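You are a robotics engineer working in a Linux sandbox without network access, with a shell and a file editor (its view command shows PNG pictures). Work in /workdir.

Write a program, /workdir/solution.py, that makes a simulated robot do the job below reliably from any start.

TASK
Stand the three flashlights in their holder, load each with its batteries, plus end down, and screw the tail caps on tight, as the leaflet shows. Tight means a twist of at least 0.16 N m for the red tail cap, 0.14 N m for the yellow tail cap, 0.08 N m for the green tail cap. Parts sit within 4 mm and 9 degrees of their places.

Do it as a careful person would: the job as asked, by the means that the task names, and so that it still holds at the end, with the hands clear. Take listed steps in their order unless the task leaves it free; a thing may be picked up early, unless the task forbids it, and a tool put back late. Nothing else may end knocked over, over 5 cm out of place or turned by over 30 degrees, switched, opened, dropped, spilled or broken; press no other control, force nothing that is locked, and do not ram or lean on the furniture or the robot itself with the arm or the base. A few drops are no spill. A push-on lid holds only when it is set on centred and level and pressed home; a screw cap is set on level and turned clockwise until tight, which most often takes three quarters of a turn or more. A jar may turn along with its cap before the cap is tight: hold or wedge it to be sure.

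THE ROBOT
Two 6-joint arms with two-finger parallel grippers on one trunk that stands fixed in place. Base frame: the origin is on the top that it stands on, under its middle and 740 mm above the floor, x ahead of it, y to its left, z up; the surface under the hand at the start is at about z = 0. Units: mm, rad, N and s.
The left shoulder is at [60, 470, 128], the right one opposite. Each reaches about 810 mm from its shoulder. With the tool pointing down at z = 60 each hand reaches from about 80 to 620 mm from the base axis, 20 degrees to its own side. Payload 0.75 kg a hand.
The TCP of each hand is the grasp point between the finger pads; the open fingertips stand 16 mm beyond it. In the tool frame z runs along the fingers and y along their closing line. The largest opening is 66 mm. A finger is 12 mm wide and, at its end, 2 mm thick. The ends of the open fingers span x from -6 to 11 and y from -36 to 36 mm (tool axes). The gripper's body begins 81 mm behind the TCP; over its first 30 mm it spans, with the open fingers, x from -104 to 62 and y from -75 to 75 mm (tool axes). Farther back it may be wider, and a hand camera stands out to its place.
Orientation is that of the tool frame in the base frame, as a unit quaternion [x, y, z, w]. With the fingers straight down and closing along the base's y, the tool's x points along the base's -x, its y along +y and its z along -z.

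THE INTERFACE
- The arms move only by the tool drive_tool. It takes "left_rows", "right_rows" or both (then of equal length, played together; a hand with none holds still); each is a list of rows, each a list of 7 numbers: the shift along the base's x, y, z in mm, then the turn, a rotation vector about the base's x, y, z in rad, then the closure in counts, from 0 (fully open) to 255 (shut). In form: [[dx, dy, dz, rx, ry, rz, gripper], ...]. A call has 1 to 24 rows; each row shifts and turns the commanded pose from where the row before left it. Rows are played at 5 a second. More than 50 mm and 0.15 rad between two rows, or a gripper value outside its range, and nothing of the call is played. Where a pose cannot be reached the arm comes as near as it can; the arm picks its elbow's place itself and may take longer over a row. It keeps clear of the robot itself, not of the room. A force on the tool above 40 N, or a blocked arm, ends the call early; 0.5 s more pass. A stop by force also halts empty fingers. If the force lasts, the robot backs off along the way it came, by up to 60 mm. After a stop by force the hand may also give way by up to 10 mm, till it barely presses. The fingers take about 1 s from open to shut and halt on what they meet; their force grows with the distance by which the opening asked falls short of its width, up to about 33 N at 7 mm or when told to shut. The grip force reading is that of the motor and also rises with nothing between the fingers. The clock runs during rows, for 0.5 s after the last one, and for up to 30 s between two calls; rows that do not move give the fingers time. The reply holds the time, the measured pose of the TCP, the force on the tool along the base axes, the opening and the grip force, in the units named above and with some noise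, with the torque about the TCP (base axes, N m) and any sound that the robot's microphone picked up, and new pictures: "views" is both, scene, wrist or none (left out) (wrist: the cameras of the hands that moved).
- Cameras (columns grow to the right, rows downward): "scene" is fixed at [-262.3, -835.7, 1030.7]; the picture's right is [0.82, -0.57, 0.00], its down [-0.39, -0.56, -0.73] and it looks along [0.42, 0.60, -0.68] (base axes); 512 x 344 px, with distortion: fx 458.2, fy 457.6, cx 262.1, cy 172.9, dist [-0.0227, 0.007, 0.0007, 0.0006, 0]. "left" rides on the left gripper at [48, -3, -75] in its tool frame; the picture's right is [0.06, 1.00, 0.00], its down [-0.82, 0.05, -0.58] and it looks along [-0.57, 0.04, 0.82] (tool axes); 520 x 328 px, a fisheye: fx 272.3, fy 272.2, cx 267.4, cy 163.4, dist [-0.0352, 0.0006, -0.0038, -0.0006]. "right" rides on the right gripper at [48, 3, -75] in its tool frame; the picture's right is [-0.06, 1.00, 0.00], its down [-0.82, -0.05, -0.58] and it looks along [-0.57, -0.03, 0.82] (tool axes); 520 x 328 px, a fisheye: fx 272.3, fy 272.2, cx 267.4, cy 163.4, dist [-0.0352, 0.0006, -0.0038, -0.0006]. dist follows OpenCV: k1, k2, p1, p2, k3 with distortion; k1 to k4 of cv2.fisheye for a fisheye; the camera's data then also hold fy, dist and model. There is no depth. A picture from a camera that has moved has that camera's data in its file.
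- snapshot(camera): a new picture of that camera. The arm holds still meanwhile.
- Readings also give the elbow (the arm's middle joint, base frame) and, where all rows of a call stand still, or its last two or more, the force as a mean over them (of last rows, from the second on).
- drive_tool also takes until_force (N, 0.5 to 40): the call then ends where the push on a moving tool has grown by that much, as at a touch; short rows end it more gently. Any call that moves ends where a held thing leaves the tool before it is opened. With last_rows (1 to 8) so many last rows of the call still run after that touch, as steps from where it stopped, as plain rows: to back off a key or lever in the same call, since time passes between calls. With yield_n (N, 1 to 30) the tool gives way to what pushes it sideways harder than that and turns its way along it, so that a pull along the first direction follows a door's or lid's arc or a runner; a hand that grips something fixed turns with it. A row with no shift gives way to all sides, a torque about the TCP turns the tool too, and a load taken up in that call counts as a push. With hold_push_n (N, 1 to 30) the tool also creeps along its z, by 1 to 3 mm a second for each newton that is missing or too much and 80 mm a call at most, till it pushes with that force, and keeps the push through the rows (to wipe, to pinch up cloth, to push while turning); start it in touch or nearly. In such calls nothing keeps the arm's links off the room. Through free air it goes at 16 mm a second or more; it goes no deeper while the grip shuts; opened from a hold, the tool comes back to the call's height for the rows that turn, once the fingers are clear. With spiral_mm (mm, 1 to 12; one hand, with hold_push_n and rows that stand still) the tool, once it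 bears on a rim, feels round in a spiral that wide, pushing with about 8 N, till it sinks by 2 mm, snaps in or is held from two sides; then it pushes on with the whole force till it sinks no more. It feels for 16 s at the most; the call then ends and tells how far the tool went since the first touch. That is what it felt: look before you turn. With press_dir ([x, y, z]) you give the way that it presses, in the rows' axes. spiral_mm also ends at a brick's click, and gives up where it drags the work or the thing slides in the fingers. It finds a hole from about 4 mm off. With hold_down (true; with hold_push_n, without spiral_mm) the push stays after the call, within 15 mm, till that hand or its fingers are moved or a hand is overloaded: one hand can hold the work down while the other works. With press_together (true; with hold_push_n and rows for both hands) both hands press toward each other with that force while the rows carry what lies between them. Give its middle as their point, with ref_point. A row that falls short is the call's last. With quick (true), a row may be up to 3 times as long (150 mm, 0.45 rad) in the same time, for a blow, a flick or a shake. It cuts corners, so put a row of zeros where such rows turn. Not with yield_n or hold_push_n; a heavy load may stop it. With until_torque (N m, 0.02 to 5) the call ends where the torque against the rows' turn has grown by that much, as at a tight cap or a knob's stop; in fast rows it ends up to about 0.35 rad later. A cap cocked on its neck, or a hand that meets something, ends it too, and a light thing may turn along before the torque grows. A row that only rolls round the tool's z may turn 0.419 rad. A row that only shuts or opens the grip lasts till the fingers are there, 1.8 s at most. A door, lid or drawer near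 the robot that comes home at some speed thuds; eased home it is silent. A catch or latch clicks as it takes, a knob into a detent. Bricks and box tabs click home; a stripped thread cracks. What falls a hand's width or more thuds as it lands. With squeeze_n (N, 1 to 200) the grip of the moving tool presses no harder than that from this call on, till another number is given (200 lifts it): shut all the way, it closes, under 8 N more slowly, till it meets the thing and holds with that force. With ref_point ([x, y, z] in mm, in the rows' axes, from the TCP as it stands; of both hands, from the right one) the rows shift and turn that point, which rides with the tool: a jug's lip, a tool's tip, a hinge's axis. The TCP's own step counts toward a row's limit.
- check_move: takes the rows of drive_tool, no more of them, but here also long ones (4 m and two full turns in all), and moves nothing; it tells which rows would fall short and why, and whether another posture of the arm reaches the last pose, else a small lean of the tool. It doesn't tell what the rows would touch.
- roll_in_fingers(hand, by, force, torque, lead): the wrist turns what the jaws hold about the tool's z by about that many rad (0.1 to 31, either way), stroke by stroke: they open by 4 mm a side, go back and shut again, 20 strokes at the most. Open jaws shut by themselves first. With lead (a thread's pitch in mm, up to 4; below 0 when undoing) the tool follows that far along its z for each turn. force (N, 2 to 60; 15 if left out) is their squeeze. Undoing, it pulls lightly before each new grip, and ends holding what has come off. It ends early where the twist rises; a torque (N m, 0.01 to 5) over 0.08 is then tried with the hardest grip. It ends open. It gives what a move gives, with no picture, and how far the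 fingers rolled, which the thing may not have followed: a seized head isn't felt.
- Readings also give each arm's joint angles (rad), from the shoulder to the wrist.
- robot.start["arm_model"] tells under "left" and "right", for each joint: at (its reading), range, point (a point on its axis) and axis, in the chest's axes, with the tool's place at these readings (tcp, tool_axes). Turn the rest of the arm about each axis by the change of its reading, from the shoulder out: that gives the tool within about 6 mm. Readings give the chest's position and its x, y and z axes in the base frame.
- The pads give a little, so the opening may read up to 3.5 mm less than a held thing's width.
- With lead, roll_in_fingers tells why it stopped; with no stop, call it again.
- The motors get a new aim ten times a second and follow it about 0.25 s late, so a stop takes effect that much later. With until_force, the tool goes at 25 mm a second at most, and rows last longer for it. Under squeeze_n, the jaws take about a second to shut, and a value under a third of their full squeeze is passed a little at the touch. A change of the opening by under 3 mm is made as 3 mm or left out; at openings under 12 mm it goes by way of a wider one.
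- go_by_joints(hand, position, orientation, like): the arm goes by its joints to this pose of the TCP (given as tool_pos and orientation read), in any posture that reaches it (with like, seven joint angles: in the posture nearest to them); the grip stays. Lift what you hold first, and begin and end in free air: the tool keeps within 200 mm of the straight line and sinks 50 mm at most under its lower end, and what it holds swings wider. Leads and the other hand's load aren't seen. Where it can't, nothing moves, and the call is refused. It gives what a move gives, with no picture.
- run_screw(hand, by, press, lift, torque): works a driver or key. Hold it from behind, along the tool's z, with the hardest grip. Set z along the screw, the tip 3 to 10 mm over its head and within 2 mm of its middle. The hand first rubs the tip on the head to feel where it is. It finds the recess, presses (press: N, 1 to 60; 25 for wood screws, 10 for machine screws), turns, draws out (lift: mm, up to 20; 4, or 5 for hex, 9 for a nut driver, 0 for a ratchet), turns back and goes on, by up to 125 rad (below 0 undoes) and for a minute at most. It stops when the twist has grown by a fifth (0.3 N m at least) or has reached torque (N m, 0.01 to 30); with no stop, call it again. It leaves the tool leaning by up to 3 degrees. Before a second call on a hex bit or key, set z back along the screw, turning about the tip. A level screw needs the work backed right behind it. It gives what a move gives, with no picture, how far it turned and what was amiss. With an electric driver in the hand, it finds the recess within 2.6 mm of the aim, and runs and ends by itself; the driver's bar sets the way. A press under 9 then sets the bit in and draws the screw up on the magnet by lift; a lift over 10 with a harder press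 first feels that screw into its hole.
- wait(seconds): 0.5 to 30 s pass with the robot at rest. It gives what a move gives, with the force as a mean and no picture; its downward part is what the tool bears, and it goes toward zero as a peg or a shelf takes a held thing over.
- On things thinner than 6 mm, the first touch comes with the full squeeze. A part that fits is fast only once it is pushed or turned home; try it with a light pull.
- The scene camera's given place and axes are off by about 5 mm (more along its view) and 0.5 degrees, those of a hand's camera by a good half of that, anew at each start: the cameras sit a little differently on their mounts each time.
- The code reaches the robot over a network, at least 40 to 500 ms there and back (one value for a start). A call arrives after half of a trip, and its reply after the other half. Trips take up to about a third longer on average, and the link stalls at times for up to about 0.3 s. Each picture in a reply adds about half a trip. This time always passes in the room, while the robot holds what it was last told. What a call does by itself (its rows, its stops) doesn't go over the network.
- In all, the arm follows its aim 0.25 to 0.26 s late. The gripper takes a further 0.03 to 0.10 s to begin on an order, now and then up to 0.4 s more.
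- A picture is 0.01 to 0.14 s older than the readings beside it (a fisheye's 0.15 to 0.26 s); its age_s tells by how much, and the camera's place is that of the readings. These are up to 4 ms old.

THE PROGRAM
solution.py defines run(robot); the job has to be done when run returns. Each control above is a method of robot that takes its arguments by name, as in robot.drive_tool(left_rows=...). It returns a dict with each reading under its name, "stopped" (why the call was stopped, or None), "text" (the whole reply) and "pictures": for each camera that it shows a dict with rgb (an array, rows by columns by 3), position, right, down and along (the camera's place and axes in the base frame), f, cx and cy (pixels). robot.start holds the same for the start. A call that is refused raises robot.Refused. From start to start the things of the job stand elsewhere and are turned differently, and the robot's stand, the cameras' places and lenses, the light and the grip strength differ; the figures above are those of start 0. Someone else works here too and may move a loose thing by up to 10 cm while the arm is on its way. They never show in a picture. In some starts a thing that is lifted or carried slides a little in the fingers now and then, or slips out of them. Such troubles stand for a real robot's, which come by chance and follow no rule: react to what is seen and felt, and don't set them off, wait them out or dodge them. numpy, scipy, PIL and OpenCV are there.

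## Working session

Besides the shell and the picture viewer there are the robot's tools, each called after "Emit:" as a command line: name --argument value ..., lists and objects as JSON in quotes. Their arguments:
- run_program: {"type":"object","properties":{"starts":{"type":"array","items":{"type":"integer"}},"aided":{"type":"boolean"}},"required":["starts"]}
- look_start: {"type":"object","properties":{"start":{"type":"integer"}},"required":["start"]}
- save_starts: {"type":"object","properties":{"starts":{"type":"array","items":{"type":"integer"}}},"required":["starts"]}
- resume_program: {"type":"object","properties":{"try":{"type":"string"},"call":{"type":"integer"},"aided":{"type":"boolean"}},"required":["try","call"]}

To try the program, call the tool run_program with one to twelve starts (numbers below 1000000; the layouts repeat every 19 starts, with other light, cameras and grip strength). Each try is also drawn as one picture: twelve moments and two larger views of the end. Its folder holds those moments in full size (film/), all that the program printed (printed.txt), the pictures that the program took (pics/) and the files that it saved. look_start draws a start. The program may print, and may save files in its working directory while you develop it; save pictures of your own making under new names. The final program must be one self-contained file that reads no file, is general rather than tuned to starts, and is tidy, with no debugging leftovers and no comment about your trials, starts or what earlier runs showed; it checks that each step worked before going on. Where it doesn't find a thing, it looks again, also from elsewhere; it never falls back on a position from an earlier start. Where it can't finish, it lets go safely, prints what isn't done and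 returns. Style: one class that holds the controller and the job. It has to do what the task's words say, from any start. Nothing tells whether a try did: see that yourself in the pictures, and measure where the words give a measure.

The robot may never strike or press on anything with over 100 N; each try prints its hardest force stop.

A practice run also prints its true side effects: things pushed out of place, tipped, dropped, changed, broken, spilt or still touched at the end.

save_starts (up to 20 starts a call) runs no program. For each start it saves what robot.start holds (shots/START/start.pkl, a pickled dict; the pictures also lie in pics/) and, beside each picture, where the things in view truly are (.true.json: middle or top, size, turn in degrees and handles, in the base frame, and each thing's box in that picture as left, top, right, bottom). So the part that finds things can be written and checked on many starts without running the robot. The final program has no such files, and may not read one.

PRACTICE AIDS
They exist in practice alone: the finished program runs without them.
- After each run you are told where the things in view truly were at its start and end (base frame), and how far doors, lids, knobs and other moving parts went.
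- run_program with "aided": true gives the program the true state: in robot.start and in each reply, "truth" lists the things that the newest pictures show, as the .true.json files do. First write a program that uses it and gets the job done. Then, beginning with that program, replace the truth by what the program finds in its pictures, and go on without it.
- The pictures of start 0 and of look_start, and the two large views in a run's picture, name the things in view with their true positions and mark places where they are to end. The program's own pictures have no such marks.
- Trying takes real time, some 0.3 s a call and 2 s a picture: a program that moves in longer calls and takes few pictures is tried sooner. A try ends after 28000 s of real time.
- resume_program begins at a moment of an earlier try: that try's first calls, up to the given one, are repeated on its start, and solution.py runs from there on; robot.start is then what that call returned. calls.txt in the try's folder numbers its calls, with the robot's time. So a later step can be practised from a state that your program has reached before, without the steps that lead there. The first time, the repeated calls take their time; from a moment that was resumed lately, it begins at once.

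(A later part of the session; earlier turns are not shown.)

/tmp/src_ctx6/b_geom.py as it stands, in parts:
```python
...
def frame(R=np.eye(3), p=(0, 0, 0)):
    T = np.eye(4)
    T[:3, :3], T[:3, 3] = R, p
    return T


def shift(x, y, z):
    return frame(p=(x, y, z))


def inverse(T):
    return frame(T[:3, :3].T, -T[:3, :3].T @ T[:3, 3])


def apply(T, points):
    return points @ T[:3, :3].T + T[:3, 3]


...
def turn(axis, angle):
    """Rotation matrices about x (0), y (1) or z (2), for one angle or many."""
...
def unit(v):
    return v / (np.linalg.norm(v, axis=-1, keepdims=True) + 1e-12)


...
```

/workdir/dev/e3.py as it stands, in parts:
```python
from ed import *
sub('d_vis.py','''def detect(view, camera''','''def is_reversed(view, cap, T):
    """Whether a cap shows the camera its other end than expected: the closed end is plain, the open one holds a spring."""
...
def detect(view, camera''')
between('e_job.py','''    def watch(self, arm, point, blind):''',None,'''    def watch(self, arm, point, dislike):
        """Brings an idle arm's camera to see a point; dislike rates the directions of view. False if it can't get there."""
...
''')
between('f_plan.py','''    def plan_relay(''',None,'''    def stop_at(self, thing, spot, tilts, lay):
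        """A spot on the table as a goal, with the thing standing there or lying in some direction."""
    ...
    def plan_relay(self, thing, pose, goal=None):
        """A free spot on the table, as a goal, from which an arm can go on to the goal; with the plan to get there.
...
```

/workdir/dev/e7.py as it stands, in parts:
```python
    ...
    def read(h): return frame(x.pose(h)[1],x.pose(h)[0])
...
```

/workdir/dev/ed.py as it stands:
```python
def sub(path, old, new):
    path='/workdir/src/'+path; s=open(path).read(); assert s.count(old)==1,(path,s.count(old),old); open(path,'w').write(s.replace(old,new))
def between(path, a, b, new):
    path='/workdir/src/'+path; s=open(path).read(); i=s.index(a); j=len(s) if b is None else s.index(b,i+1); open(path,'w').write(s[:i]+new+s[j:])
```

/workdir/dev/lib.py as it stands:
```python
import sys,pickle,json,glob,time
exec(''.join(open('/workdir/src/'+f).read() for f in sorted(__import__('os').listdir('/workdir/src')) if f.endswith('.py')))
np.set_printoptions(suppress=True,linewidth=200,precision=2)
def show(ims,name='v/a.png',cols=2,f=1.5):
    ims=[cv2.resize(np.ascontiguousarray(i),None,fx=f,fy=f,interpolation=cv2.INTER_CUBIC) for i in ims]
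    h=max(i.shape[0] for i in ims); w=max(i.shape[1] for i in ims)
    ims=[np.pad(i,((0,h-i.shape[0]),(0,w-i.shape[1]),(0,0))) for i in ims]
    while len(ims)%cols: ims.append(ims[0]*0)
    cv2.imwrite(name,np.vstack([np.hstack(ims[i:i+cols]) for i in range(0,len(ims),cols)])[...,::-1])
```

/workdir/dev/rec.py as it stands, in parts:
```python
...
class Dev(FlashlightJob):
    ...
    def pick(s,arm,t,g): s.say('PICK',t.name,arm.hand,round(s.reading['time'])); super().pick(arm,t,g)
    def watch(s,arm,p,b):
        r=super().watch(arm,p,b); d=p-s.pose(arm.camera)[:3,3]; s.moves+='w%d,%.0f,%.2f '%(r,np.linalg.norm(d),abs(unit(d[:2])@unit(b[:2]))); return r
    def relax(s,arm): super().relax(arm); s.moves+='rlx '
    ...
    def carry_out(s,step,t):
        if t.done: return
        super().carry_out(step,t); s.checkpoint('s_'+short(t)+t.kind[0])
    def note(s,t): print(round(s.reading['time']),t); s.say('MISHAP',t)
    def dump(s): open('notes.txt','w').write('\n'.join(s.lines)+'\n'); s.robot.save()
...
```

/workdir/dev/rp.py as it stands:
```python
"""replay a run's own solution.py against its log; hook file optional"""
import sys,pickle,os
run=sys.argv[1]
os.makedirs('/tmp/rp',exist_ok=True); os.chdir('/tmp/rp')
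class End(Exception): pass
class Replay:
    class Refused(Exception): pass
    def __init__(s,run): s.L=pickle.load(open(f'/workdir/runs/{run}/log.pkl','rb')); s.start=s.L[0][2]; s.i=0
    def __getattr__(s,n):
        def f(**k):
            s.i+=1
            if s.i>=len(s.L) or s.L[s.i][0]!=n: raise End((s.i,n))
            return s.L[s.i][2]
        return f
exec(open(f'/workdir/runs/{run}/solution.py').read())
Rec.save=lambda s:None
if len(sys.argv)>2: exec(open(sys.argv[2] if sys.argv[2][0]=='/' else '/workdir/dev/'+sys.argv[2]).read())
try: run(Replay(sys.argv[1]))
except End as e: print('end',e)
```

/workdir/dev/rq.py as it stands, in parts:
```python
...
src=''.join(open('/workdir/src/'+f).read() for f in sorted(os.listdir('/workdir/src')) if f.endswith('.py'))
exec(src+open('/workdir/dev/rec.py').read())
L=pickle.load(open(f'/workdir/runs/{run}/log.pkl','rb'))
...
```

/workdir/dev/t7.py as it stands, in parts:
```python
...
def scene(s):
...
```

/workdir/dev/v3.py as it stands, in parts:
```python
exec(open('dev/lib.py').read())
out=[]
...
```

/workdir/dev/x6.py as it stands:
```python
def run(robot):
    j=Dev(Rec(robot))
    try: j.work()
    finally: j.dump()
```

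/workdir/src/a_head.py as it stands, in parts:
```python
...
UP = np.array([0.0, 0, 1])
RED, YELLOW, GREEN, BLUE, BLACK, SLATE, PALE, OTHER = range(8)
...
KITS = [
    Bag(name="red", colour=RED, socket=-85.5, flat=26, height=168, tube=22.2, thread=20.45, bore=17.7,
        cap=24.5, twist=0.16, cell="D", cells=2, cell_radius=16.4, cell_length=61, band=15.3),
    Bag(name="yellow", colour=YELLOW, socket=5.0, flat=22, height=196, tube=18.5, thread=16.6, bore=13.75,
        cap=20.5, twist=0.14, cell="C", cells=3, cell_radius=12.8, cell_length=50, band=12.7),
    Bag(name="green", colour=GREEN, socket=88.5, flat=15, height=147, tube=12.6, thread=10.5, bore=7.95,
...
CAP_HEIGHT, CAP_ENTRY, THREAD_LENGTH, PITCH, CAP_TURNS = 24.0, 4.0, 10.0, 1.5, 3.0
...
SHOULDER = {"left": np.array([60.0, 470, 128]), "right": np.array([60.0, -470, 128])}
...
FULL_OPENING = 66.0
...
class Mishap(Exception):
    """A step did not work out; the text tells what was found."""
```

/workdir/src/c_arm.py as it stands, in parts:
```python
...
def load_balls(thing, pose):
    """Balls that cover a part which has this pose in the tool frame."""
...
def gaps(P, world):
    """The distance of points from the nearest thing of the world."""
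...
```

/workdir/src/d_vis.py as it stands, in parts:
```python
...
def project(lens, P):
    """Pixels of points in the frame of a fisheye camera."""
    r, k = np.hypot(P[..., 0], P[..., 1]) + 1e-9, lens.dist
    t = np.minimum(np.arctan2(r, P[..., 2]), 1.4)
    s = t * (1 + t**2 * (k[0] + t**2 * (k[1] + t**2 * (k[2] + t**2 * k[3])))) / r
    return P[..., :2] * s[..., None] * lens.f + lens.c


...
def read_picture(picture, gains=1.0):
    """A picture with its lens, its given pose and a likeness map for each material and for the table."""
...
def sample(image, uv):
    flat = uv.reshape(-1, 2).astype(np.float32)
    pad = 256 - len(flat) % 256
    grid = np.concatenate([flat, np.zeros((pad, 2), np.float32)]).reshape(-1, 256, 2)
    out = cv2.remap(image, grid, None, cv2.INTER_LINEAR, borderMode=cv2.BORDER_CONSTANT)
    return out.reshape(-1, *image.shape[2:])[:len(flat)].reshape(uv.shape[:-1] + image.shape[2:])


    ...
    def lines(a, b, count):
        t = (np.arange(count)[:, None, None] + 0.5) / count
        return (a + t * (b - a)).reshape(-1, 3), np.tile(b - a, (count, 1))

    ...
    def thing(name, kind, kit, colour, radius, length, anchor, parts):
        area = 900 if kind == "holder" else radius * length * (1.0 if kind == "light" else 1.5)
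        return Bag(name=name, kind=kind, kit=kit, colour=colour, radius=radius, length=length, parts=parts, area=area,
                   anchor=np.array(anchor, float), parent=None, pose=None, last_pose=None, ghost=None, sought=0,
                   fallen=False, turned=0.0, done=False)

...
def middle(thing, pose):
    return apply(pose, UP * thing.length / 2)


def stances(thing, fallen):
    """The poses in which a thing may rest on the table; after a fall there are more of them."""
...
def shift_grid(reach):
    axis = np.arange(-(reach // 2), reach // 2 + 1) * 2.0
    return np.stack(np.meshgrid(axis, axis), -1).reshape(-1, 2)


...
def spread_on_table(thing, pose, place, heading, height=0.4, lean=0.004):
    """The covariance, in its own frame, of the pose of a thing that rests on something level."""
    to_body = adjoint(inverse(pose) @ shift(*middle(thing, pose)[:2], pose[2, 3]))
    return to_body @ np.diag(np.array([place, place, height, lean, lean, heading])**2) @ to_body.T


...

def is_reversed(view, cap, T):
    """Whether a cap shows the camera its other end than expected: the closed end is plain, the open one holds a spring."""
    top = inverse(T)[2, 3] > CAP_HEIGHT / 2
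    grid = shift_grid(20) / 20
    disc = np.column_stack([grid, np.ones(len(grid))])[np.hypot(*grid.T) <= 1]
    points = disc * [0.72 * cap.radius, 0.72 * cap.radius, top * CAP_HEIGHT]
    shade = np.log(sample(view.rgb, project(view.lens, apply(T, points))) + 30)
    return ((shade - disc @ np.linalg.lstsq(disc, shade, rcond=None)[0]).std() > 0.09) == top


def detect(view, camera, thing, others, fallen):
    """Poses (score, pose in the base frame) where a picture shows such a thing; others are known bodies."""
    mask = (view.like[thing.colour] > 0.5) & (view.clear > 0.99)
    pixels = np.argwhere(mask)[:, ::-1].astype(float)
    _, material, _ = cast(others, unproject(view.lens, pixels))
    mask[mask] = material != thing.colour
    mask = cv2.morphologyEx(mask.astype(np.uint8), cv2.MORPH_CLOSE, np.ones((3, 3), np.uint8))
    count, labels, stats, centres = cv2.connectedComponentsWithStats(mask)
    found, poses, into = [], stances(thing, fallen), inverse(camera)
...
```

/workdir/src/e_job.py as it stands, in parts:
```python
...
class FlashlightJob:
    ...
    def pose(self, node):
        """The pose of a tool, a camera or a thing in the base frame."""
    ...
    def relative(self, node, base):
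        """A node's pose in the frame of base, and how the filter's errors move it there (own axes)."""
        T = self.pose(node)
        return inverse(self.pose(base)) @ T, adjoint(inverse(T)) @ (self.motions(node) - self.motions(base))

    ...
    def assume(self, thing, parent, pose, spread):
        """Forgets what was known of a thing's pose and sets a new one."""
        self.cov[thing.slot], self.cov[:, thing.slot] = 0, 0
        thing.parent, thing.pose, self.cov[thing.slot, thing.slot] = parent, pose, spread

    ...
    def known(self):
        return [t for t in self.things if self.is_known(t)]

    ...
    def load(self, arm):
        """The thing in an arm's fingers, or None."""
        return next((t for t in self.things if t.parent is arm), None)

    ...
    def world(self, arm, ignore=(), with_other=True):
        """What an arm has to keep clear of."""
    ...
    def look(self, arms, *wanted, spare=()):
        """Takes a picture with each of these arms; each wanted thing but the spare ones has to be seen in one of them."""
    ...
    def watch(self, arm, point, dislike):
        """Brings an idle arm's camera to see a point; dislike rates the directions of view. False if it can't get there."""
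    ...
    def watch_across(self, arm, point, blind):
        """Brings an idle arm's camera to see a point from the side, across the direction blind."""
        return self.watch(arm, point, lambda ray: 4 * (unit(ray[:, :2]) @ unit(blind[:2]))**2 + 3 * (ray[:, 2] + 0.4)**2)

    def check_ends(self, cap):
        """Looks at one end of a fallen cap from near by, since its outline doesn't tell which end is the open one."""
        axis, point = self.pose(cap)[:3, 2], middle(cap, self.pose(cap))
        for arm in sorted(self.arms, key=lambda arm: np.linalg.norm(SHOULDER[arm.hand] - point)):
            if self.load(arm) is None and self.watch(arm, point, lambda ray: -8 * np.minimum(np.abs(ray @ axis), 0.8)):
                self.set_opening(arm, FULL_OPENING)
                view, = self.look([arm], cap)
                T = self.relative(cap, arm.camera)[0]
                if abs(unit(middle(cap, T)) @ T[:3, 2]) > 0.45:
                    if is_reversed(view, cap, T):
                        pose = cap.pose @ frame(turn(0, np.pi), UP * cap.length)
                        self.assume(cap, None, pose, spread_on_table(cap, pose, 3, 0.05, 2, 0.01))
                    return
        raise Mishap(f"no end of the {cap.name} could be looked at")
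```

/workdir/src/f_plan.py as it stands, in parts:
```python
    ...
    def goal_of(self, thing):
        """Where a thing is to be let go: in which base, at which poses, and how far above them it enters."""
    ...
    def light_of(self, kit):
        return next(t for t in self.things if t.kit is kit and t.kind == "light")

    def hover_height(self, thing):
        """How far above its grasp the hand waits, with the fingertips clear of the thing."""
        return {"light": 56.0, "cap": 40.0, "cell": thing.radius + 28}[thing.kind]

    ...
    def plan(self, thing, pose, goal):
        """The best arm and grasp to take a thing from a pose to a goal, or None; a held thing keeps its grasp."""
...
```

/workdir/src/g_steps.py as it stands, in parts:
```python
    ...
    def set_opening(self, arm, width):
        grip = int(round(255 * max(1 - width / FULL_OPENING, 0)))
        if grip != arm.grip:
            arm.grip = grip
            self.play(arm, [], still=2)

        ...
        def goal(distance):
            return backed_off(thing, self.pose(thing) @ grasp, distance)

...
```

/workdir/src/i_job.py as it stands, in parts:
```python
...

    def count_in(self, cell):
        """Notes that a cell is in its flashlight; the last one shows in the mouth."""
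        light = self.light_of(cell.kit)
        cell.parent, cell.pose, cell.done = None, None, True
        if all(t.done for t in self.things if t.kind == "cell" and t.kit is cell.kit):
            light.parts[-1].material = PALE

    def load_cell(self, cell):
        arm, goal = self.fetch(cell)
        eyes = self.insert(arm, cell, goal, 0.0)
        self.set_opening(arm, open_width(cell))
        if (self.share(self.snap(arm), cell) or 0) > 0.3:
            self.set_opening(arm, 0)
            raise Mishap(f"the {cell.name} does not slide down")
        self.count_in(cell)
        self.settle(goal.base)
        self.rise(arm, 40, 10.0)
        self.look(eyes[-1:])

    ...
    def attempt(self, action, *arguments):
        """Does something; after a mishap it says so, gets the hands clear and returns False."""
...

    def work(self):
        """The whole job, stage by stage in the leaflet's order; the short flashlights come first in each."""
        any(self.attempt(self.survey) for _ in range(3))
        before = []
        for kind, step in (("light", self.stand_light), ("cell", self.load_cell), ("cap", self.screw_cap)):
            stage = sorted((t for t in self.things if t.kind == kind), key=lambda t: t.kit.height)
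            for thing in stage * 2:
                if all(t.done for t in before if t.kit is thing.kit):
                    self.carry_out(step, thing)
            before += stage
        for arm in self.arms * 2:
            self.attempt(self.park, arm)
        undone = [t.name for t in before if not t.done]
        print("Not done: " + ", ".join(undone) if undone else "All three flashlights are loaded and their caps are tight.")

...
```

```bash
cd /workdir && cat > dev/t10.py <<'E'
from t7 import *
from collections import Counter
for s in map(int,sys.argv[1:]):
    rng=np.random.default_rng(s); out=[]; t0=time.time()
    for kind in ('light','cell','cap','cap'):
        j=scene(s)
        for t in j.things:
            if t.kind=='light' and kind!='light': g=j.goal_of(t); t.parent,t.pose=g.base,g.seats[0]
            if t.kind=='cell' and kind=='cap': t.pose=None
        for _ in range(3):
            t=rng.choice([t for t in j.known() if t.kind==kind]); keep=t.pose; t.fallen=True
            w=j.world(j.arms[0],[t],False); w.floor=-99
            while True:
                st=stances(t,True); k=rng.choice([0,len(st)-1,rng.integers(4,len(st)-1)],p=[0,0,1] if kind=='light' else [0.1,0.25,0.65]); p=np.array([rng.uniform(120,450),rng.uniform(-380,380),0])
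                t.pose=shift(*(p-middle(t,st[k])*[1,1,0]))@st[k]
                B=load_balls(t,t.pose)
                if (gaps(B[:,:3],w)-B[:,3]).min()>3: room=(gaps(B[:,:3],w)-B[:,3]).min(); break
            txt=f"{t.name[0]}{kind[:2]}{'ILU'[int(round(t.pose[2,2]))+1]}"; g=j.goal_of(t); p0=p
            for n in range(5):
                if j.plan(t,t.pose,g): txt+=str(n); break
                r=j.plan_relay(t,t.pose,g)
                if r is None: txt+=f'NONE{n}@{p0[0]:.0f},{p0[1]:.0f},r{room:.0f}'; break
                t.pose=r.goal.seats[0]; t.fallen=abs(t.pose[2,2])<0.5; g=j.goal_of(t)
            else: txt+='LOOP'
            out.append(txt); t.pose=keep; t.fallen=False
    print(s,' '.join(out),round(time.time()-t0),flush=True)
E
(timeout 550 python dev/t10.py 0 2 4 6 8 > /tmp/a.txt 2>&1 &  timeout 550 python dev/t10.py 1 3 5 7 9 > /tmp/b.txt 2>&1; wait); cat /tmp/a.txt /tmp/b.txt
```

```text
0 gliL0 gliL0 yliLNONE0@186,336,r3 DceI1 CceL0 CceL0 gcaI2 gcaU1 gcaI2 ycaL1 rcaU0 gcaL1 41
2 gliL1 yliL0 yliL0 DceL0 CceL0 CceL0 ycaL1 rcaL1 rcaU0 rcaU0 ycaLNONE0@437,-335,r6 gcaL1 29
4 gliL0 yliL0 yliL0 AceU0 CceL0 AceL0 gcaL1 gcaL1 gcaI2 ycaL1 gcaL2 ycaLNONE0@233,189,r13 45
6 yliL0 gliL0 gliL0 AceL0 CceL0 CceL0 rcaU0 rcaL1 gcaL1 rcaI2 gcaU1 gcaI2 26
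8 gliL1 rliL0 yliL0 CceL0 CceU0 CceI1 rcaL1 ycaI2 rcaL2 ycaI2 rcaL2 ycaL1 58
1 yliLNONE0@393,-69,r7 rliL0 rliL0 AceL0 CceL0 AceL0 ycaL1 gcaI2 gcaL1 gcaL1 rcaI2 rcaI2 36
3 gliL0 rliL0 rliL1 CceL0 DceL0 DceI1 rcaL1 ycaL1 gcaL1 gcaL1 ycaL1 rcaL1 32
5 gliL0 rliL1 rliL0 CceL0 DceL0 DceL0 ycaI2 ycaL2 gcaL2 ycaI2 gcaL2 gcaL2 60
7 gliL1 rliL0 yliL0 CceI1 CceL0 CceL0 ycaL2 ycaI2 ycaL1 ycaL1 rcaL1 gcaI2 39
9 yliL0 gliL0 gliL1 CceL0 DceI1 CceU0 gcaL1 rcaL1 ycaLNONE0@308,-120,r5 ycaL1 rcaL1 rcaL1 34
```

```bash
cd /workdir && cat > dev/h5.py <<'E'
import pickle as _p
CROPS=[]
_f=Dev.follow
def follow(s,v,wanted=()):
    r=_f(s,v,wanted)
    for t in s.known():
        if t.kind=='light' and t.done and not any(c.kind=='cap' and c.kit is t.kit and c.parent is not None for c in s.things):
            T=s.relative(t,v.arm.camera)[0]; m=apply(T,UP*t.length); uv=project(v.lens,m)
            n=sum(c.done for c in s.things if c.kind=='cell' and c.kit is t.kit)
            held=any(c.kind=='cell' and c.parent in s.arms for c in s.things)
            if np.linalg.norm(m)<330 and sample(v.clear,uv[None])[0]>0.99 and not held and n>=t.kit.cells-1:
                CROPS.append((t.kit.name,t.kit.cells-n,v.picture,T,v.clear>0.99,t in r))
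    return r
Dev.follow=follow
import atexit; atexit.register(lambda:_p.dump(CROPS,open(f'/tmp/crops_{sys.argv[1]}.pkl','wb')))
E
(timeout 570 python dev/rp.py 022_start43 h5.py > /tmp/a.txt 2>&1 &  timeout 570 python dev/rp.py 022_start52 h5.py > /tmp/b.txt 2>&1; wait); tail -2 /tmp/a.txt /tmp/b.txt; cat > dev/v4.py <<'E'
exec(open('dev/lib.py').read())
ims=[]
for f in glob.glob('/tmp/crops_*.pkl'):
    for name,miss,pic,T,clear,seen in pickle.load(open(f,'rb')):
        kit=next(k for k in KITS if k.name==name); v=read_picture(pic); m=apply(T,UP*kit.height); uv=project(v.lens,m); r=1.7*kit.tube*272/np.linalg.norm(m)
        im=cv2.resize(cv2.getRectSubPix(pic['rgb'],(int(2*r),int(2*r)),tuple(uv.tolist())),(110,110),interpolation=cv2.INTER_CUBIC)
        c=-unit(m)@T[:3,2]; cv2.putText(im,f"{miss} {c:.2f} {np.linalg.norm(m):.0f}",(2,12),0,0.42,(255,255,255),1)
        if c>0.25: ims.append((name,miss,c,im))
print(len(ims)); ims.sort(key=lambda t:t[:3]); show([i[3] for i in ims][::1+len(ims)//85],cols=14,f=1)
E
python dev/v4.py
```

```text
47tail: option used in invalid context -- 2
```

View /workdir/v/a.png

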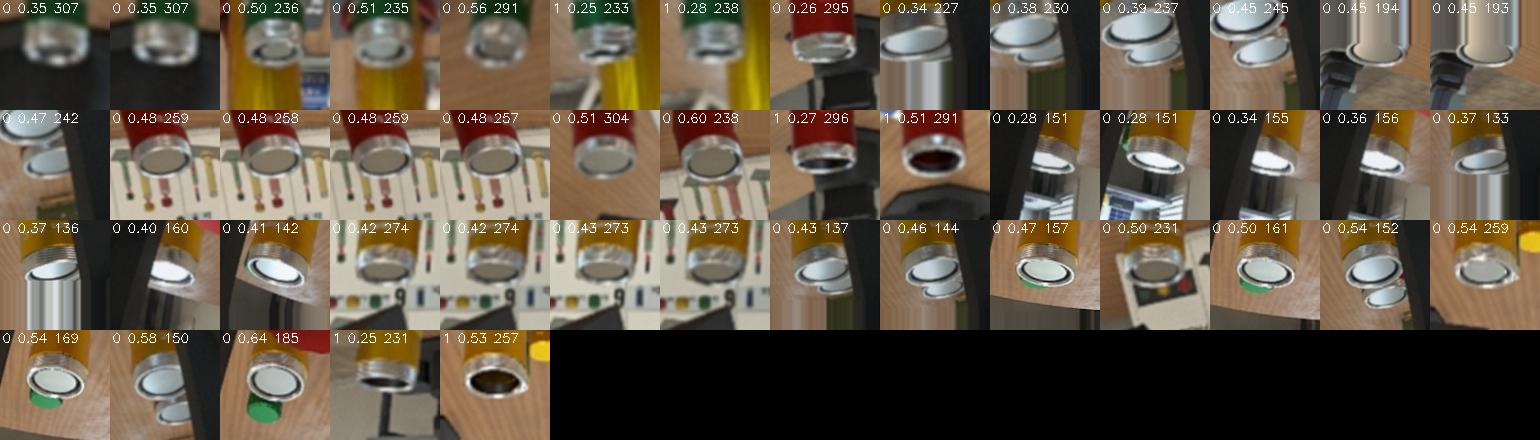

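```bash
cd /workdir/dev && cat > e4.py <<'E'
from ed import *
between('d_vis.py','''def is_reversed(''','''def detect(''','''def end_pixels(view, T, height, radius):
    """Points (x, y, 1) all over a unit disc, and their pixels on a disc across a thing's axis."""
    grid = shift_grid(20) / 20
    disc = np.column_stack([grid, np.ones(len(grid))])[np.hypot(*grid.T) <= 1]
    return disc, project(view.lens, apply(T, disc * [radius, radius, height]))


def is_reversed(view, cap, T):
    """Whether a cap shows the camera its other end than expected: the closed end is plain, the open one holds a spring."""
    top = inverse(T)[2, 3] > CAP_HEIGHT / 2
    disc, uv = end_pixels(view, T, top * CAP_HEIGHT, 0.72 * cap.radius)
    shade = np.log(sample(view.rgb, uv) + 30)
    return ((shade - disc @ np.linalg.lstsq(disc, shade, rcond=None)[0]).std() > 0.09) == top


def is_full(view, light, T):
    """Whether the bright end of a cell fills a flashlight's mouth, which is dark otherwise."""
    return np.median(sample(view.like[PALE], end_pixels(view, T, light.length - 1, 0.5 * light.kit.bore)[1])) > 0.3


''')
between('e_job.py','''    def check_ends(self, cap):''',None,'''    def inspect(self, thing, height):
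        """A picture from near by of a thing's end at this height, and the thing's pose in that camera."""
        axis, point = self.pose(thing)[:3, 2], apply(self.pose(thing), UP * height)
        for arm in sorted(self.arms, key=lambda arm: np.linalg.norm(SHOULDER[arm.hand] - point)):
            if self.load(arm) is None and self.watch(arm, point, lambda ray: 25 * (np.abs(ray @ axis) - 0.7)**2):
                self.set_opening(arm, FULL_OPENING)
                view, = self.look([arm], thing)
                if abs(unit(point - self.pose(arm.camera)[:3, 3]) @ axis) > 0.45:
                    return view, self.relative(thing, arm.camera)[0]
        raise Mishap(f"the end of the {thing.name} can't be looked at")

    def check_ends(self, cap):
        """Learns which end of a fallen cap is the open one, since its outline doesn't tell."""
        view, T = self.inspect(cap, cap.length / 2)
        if is_reversed(view, cap, T):
            pose = cap.pose @ frame(turn(0, np.pi), UP * cap.length)
            self.assume(cap, None, pose, spread_on_table(cap, pose, 3, 0.05, 2, 0.01))
''')
sub('f_plan.py','''    def hover_height(''','''    def cells_of(self, kit):
        return [t for t in self.things if t.kit is kit and t.kind == "cell"]

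    def hover_height(''')
between('i_job.py','''    def count_in(''','''    def load_cell(''','''    def count_in(self, cell, inside=True):
        """Notes whether a cell is in its flashlight; the last one shows in the mouth."""
        cell.parent, cell.pose, cell.done = None, None, inside
        self.light_of(cell.kit).parts[-1].material = PALE if all(t.done for t in self.cells_of(cell.kit)) else BLACK

    def check_filled(self, light):
        """Looks into a flashlight's mouth and, if need be, puts the count of its cells right."""
        cells = self.cells_of(light.kit)
        view, T = self.inspect(light, light.length)
        if is_full(view, light, T):
            for cell in cells:
                self.count_in(cell)
        elif all(cell.done for cell in cells):
            self.count_in(cells[-1], False)
            cells[-1].fallen = True
            raise Mishap(f"a cell is missing in the {light.name}")

''')
between('i_job.py','''    def work(self):''','''    def note(''','''    def fill(self, light):
        """Loads a flashlight with its cells, until a look into its mouth bears that out."""
        cells = self.cells_of(light.kit)
        for _ in range(3):
            for cell in cells:
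                self.carry_out(self.load_cell, cell)
            if not any(map(self.is_known, cells)) and self.attempt(self.check_filled, light):
                return

    def work(self):
        """The whole job, stage by stage in the leaflet's order; the short flashlights come first in each."""
        lights, caps = (sorted((t for t in self.things if t.kind == kind), key=lambda t: t.kit.height) for kind in ("light", "cap"))
        any(self.attempt(self.survey) for _ in range(3))
        for light in lights * 2:
            self.carry_out(self.stand_light, light)
        for light in lights:
            if light.done:
                self.fill(light)
        for cap in caps * 2:
            if all(cell.done for cell in self.cells_of(cap.kit)):
                self.carry_out(self.screw_cap, cap)
        for arm in self.arms * 2:
            self.attempt(self.park, arm)
        undone = [t.name for t in self.things[1:] if not t.done]
        print("Not done: " + ", ".join(undone) if undone else "All three flashlights are loaded and their caps are tight.")

''')
E
python e4.py; cat >> rec.py <<'E'
_full,_rev=is_full,is_reversed
def is_full(view,light,T):
    uv=end_pixels(view,T,light.length-1,0.5*light.kit.bore)[1]; Dev.lines.append(f'FULL {light.name} {np.median(sample(view.like[PALE],uv)):.2f} {np.median(sample(view.rgb,uv),0)} cos {unit(apply(T,UP*light.length))@T[:3,2]:.2f}'); return _full(view,light,T)
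def is_reversed(view,cap,T):
    r=_rev(view,cap,T); Dev.lines.append(f'ENDS {cap.name} reversed {r}'); return r
E
python - <<'E'
s=open('/workdir/dev/rec.py').read()
s=s.replace("""    def watch(s,arm,p,b):
        r=super().watch(arm,p,b);""","""    def watch_across(s,arm,p,b):
        r=super().watch_across(arm,p,b);""")
open('/workdir/dev/rec.py','w').write(s)
E
cd ..; python - <<'E'
exec(open('dev/lib.py').read())
for f in glob.glob('/tmp/crops_*.pkl'):
    print([(miss,round(float(-unit(apply(T,UP*200))@T[:3,2]),2),round(float(np.median(sample(read_picture(pic).like[PALE],end_pixels(read_picture(pic),T,k.height-1,0.5*k.bore)[1]))),2)) for name,miss,pic,T,clear,seen in pickle.load(open(f,'rb')) for k in KITS if k.name==name and -unit(apply(T,UP*k.height))@T[:3,2]>0.25])
E
python dev/build.py rec.py x6.py; (timeout 550 python dev/t7.py 0 2 4 6 8 10 12 14 16 18 > /tmp/a.txt 2>&1 &  timeout 550 python dev/t7.py 1 3 5 7 9 11 13 15 17 > /tmp/b.txt 2>&1; wait); cat /tmp/a.txt /tmp/b.txt
```

```text
[(1, 0.03, 0.41), (0, 0.3, 1.0), (1, 0.17, 0.0), (0, 0.16, 1.0), (1, 0.52, 0.0), (0, 0.53, 1.0), (0, 0.33, 1.0), (0, 0.52, 1.0), (0, 0.27, 1.0), (0, 0.43, 1.0), (0, 0.34, 1.0), (0, 0.63, 1.0), (0, 0.41, 1.0), (0, 0.52, 1.0), (0, 0.41, 1.0), (0, 0.48, 1.0), (0, 0.41, 1.0), (0, 0.45, 1.0), (0, 0.41, 1.0)]
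[(1, 0.06, 0.61), (0, 0.32, 1.0), (1, 0.42, 0.0), (0, 0.43, 1.0), (0, 0.31, 1.0), (0, 0.19, 0.83), (0, 0.3, 1.0), (1, 0.24, 0.0), (0, 0.19, 0.34), (0, 0.5, 1.0), (0, 0.48, 0.97), (0, 0.42, 0.74), (0, 0.36, 1.0), (0, 0.56, 1.0), (0, 0.38, 1.0), (0, 0.25, 1.0), (0, 0.41, 1.0), (0, 0.38, 1.0), (0, 0.2, 0.99), (0, 0.34, 1.0), (0, 0.38, 1.0), (0, 0.38, 1.0), (0, 0.37, 1.0), (0, 0.34, 1.0), (0, 0.32, 1.0), (0, 0.26, 1.0), (0, 0.26, 1.0), (0, 0.39, 1.0)]
0 gl:[l 0.6]r0.1 rl:r2.8 yl:r0.4 D:l2.5 D:l2.6 C:r2.6 C:r3.2 C:r1.4 AA:l3.1 AA:l1.8 gc:r2.5 rc:l2.0 yc:r1.3 12
2 gl:[l 0.5]r0.0 rl:[r 0.5]l0.1 yl:[l 0.6]r0.7 D:l2.5 D:l4.9 C:r2.5 C:r3.3 C:r5.2 AA:l2.0 AA:l1.0 gc:r0.9 rc:l1.6 yc:r1.5 20
4 gl:[l 0.5]r0.1 rl:[r 0.6]l0.1 yl:l0.5 D:l2.5 D:l2.7 C:r2.2 C:r3.4 C:r1.4 AA:l2.0 AA:l1.1 gc:r1.0 rc:l1.4 yc:r1.7 18
6 gl:[l 1.1]r0.1 rl:r0.1 yl:r0.3 D:l2.5 D:l2.9 C:r3.4 C:r3.4 C:r1.4 AA:l3.2 AA:l2.0 gc:r2.4 rc:l2.0 yc:r1.0 10
8 gl:[l 0.5]r0.0 rl:r0.1 yl:[l 0.6]r0.1 D:l2.4 D:l2.6 C:r2.3 C:r3.4 C:r1.4 AA:l1.7 AA:l0.9 gc:r0.9 rc:[l 0.9]r1.5 yc:r4.0 27
10 gl:[l 0.6]r0.1 rl:r0.1 yl:[r 0.6]r0.1 D:l2.7 D:l3.0 C:r2.3 C:r3.5 C:r1.4 AA:l1.8 AA:l1.1 gc:r0.9 rc:l2.0 yc:r1.6 15
12 gl:[l 0.1]r0.1 rl:[r 0.1]l0.1 yl:[l 0.6]r1.0 D:l2.5 D:l2.7 C:r2.6 C:r1.6 AA:l1.8 AA:l0.9 gc:r1.6 rc:l1.5 yc:r1.6 24
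14 gl:[l 0.1]r0.1 rl:[r 0.2]l0.2 yl:r1.2 D:l2.4 D:l2.8 C:r2.3 C:r3.5 C:r1.9 AA:l1.8 AA:l0.9 gc:r0.9 rc:[r 2.2]l1.9 yc:r1.6 24
16 gl:[l 0.5]r0.0 rl:r1.9 yl:l1.5 D:l2.5 D:l2.6 C:r2.4 C:r3.3 C:r1.4 AA:l1.9 AA:l1.0 gc:r0.9 rc:r2.0 yc:r1.5 7
18 gl:[l 0.6]r0.0 rl:l0.1 yl:l0.9 D:l2.5 D:l2.9 C:r2.1 C:r3.4 C:r1.4 AA:l1.8 AA:l1.4 gc:r0.9 rc:l1.8 yc:r2.8 7
1 gl:[r 0.6]r0.1 rl:[r 0.5]l0.0 yl:l0.7 D:l2.5 D:l2.7 C:r2.4 C:r3.2 C:r1.5 AA:l2.0 AA:l1.0 gc:r1.6 rc:l1.4 yc:r1.6 17
3 gl:l2.2 rl:r0.3 yl:[l 0.6]r0.2 D:l2.4 D:l2.6 C:r2.2 C:r3.5 C:r1.4 AA:l2.1 AA:l1.0 gc:l1.5 rc:r2.2 yc:r1.3 8
5 gl:[l 0.5]r0.0 rl:[r 0.6]l0.1 yl:r3.2 D:l2.6 D:l3.5 C:r2.3 C:r3.3 C:r1.4 AA:l1.8 AA:l0.9 gc:r1.0 rc:r5.5 yc:r1.5 18
7 gl:l0.1 rl:r0.4 yl:l0.8 D:l2.5 D:l2.8 C:r2.6 C:r3.3 C:r1.4 AA:l1.8 AA:l1.0 gc:r1.6 rc:r2.0 yc:l1.5 1
9 gl:l0.1 rl:[l 0.6]r0.1 yl:l0.6 D:l2.4 D:l2.7 C:r2.3 C:r3.3 C:r1.4 AA:l1.9 AA:l1.0 gc:r1.0 rc:l2.0 yc:r2.8 11
11 gl:[l 0.1]r0.1 rl:[r 0.5]l0.0 yl:l1.5 D:l2.5 D:l2.6 C:r2.4 C:r3.3 C:r1.4 AA:l1.8 AA:l0.9 gc:r2.6 rc:l1.5 yc:l1.5 19
13 gl:[l 0.1]r0.2 rl:r0.1 yl:r0.4 D:l2.5 D:l2.6 C:r2.3 C:r3.3 C:r1.7 AA:l2.6 AA:l1.6 gc:r1.2 rc:r2.0 yc:r1.6 8
15 gl:[l 0.1]r0.1 rl:r0.1 yl:[l 0.6]r0.1 D:l2.4 D:l2.7 C:r2.2 C:r3.4 C:r1.2 AA:l4.6 AA:l3.4 gc:r1.2 rc:r2.0 yc:r0.9 16
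17 gl:l0.1 rl:[r 0.8]l0.1 yl:l0.3 D:l2.5 D:l2.6 C:r2.2 C:r3.4 C:r1.6 AA:l1.8 AA:l1.0 gc:r2.6 rc:r1.8 yc:r3.0 7
```

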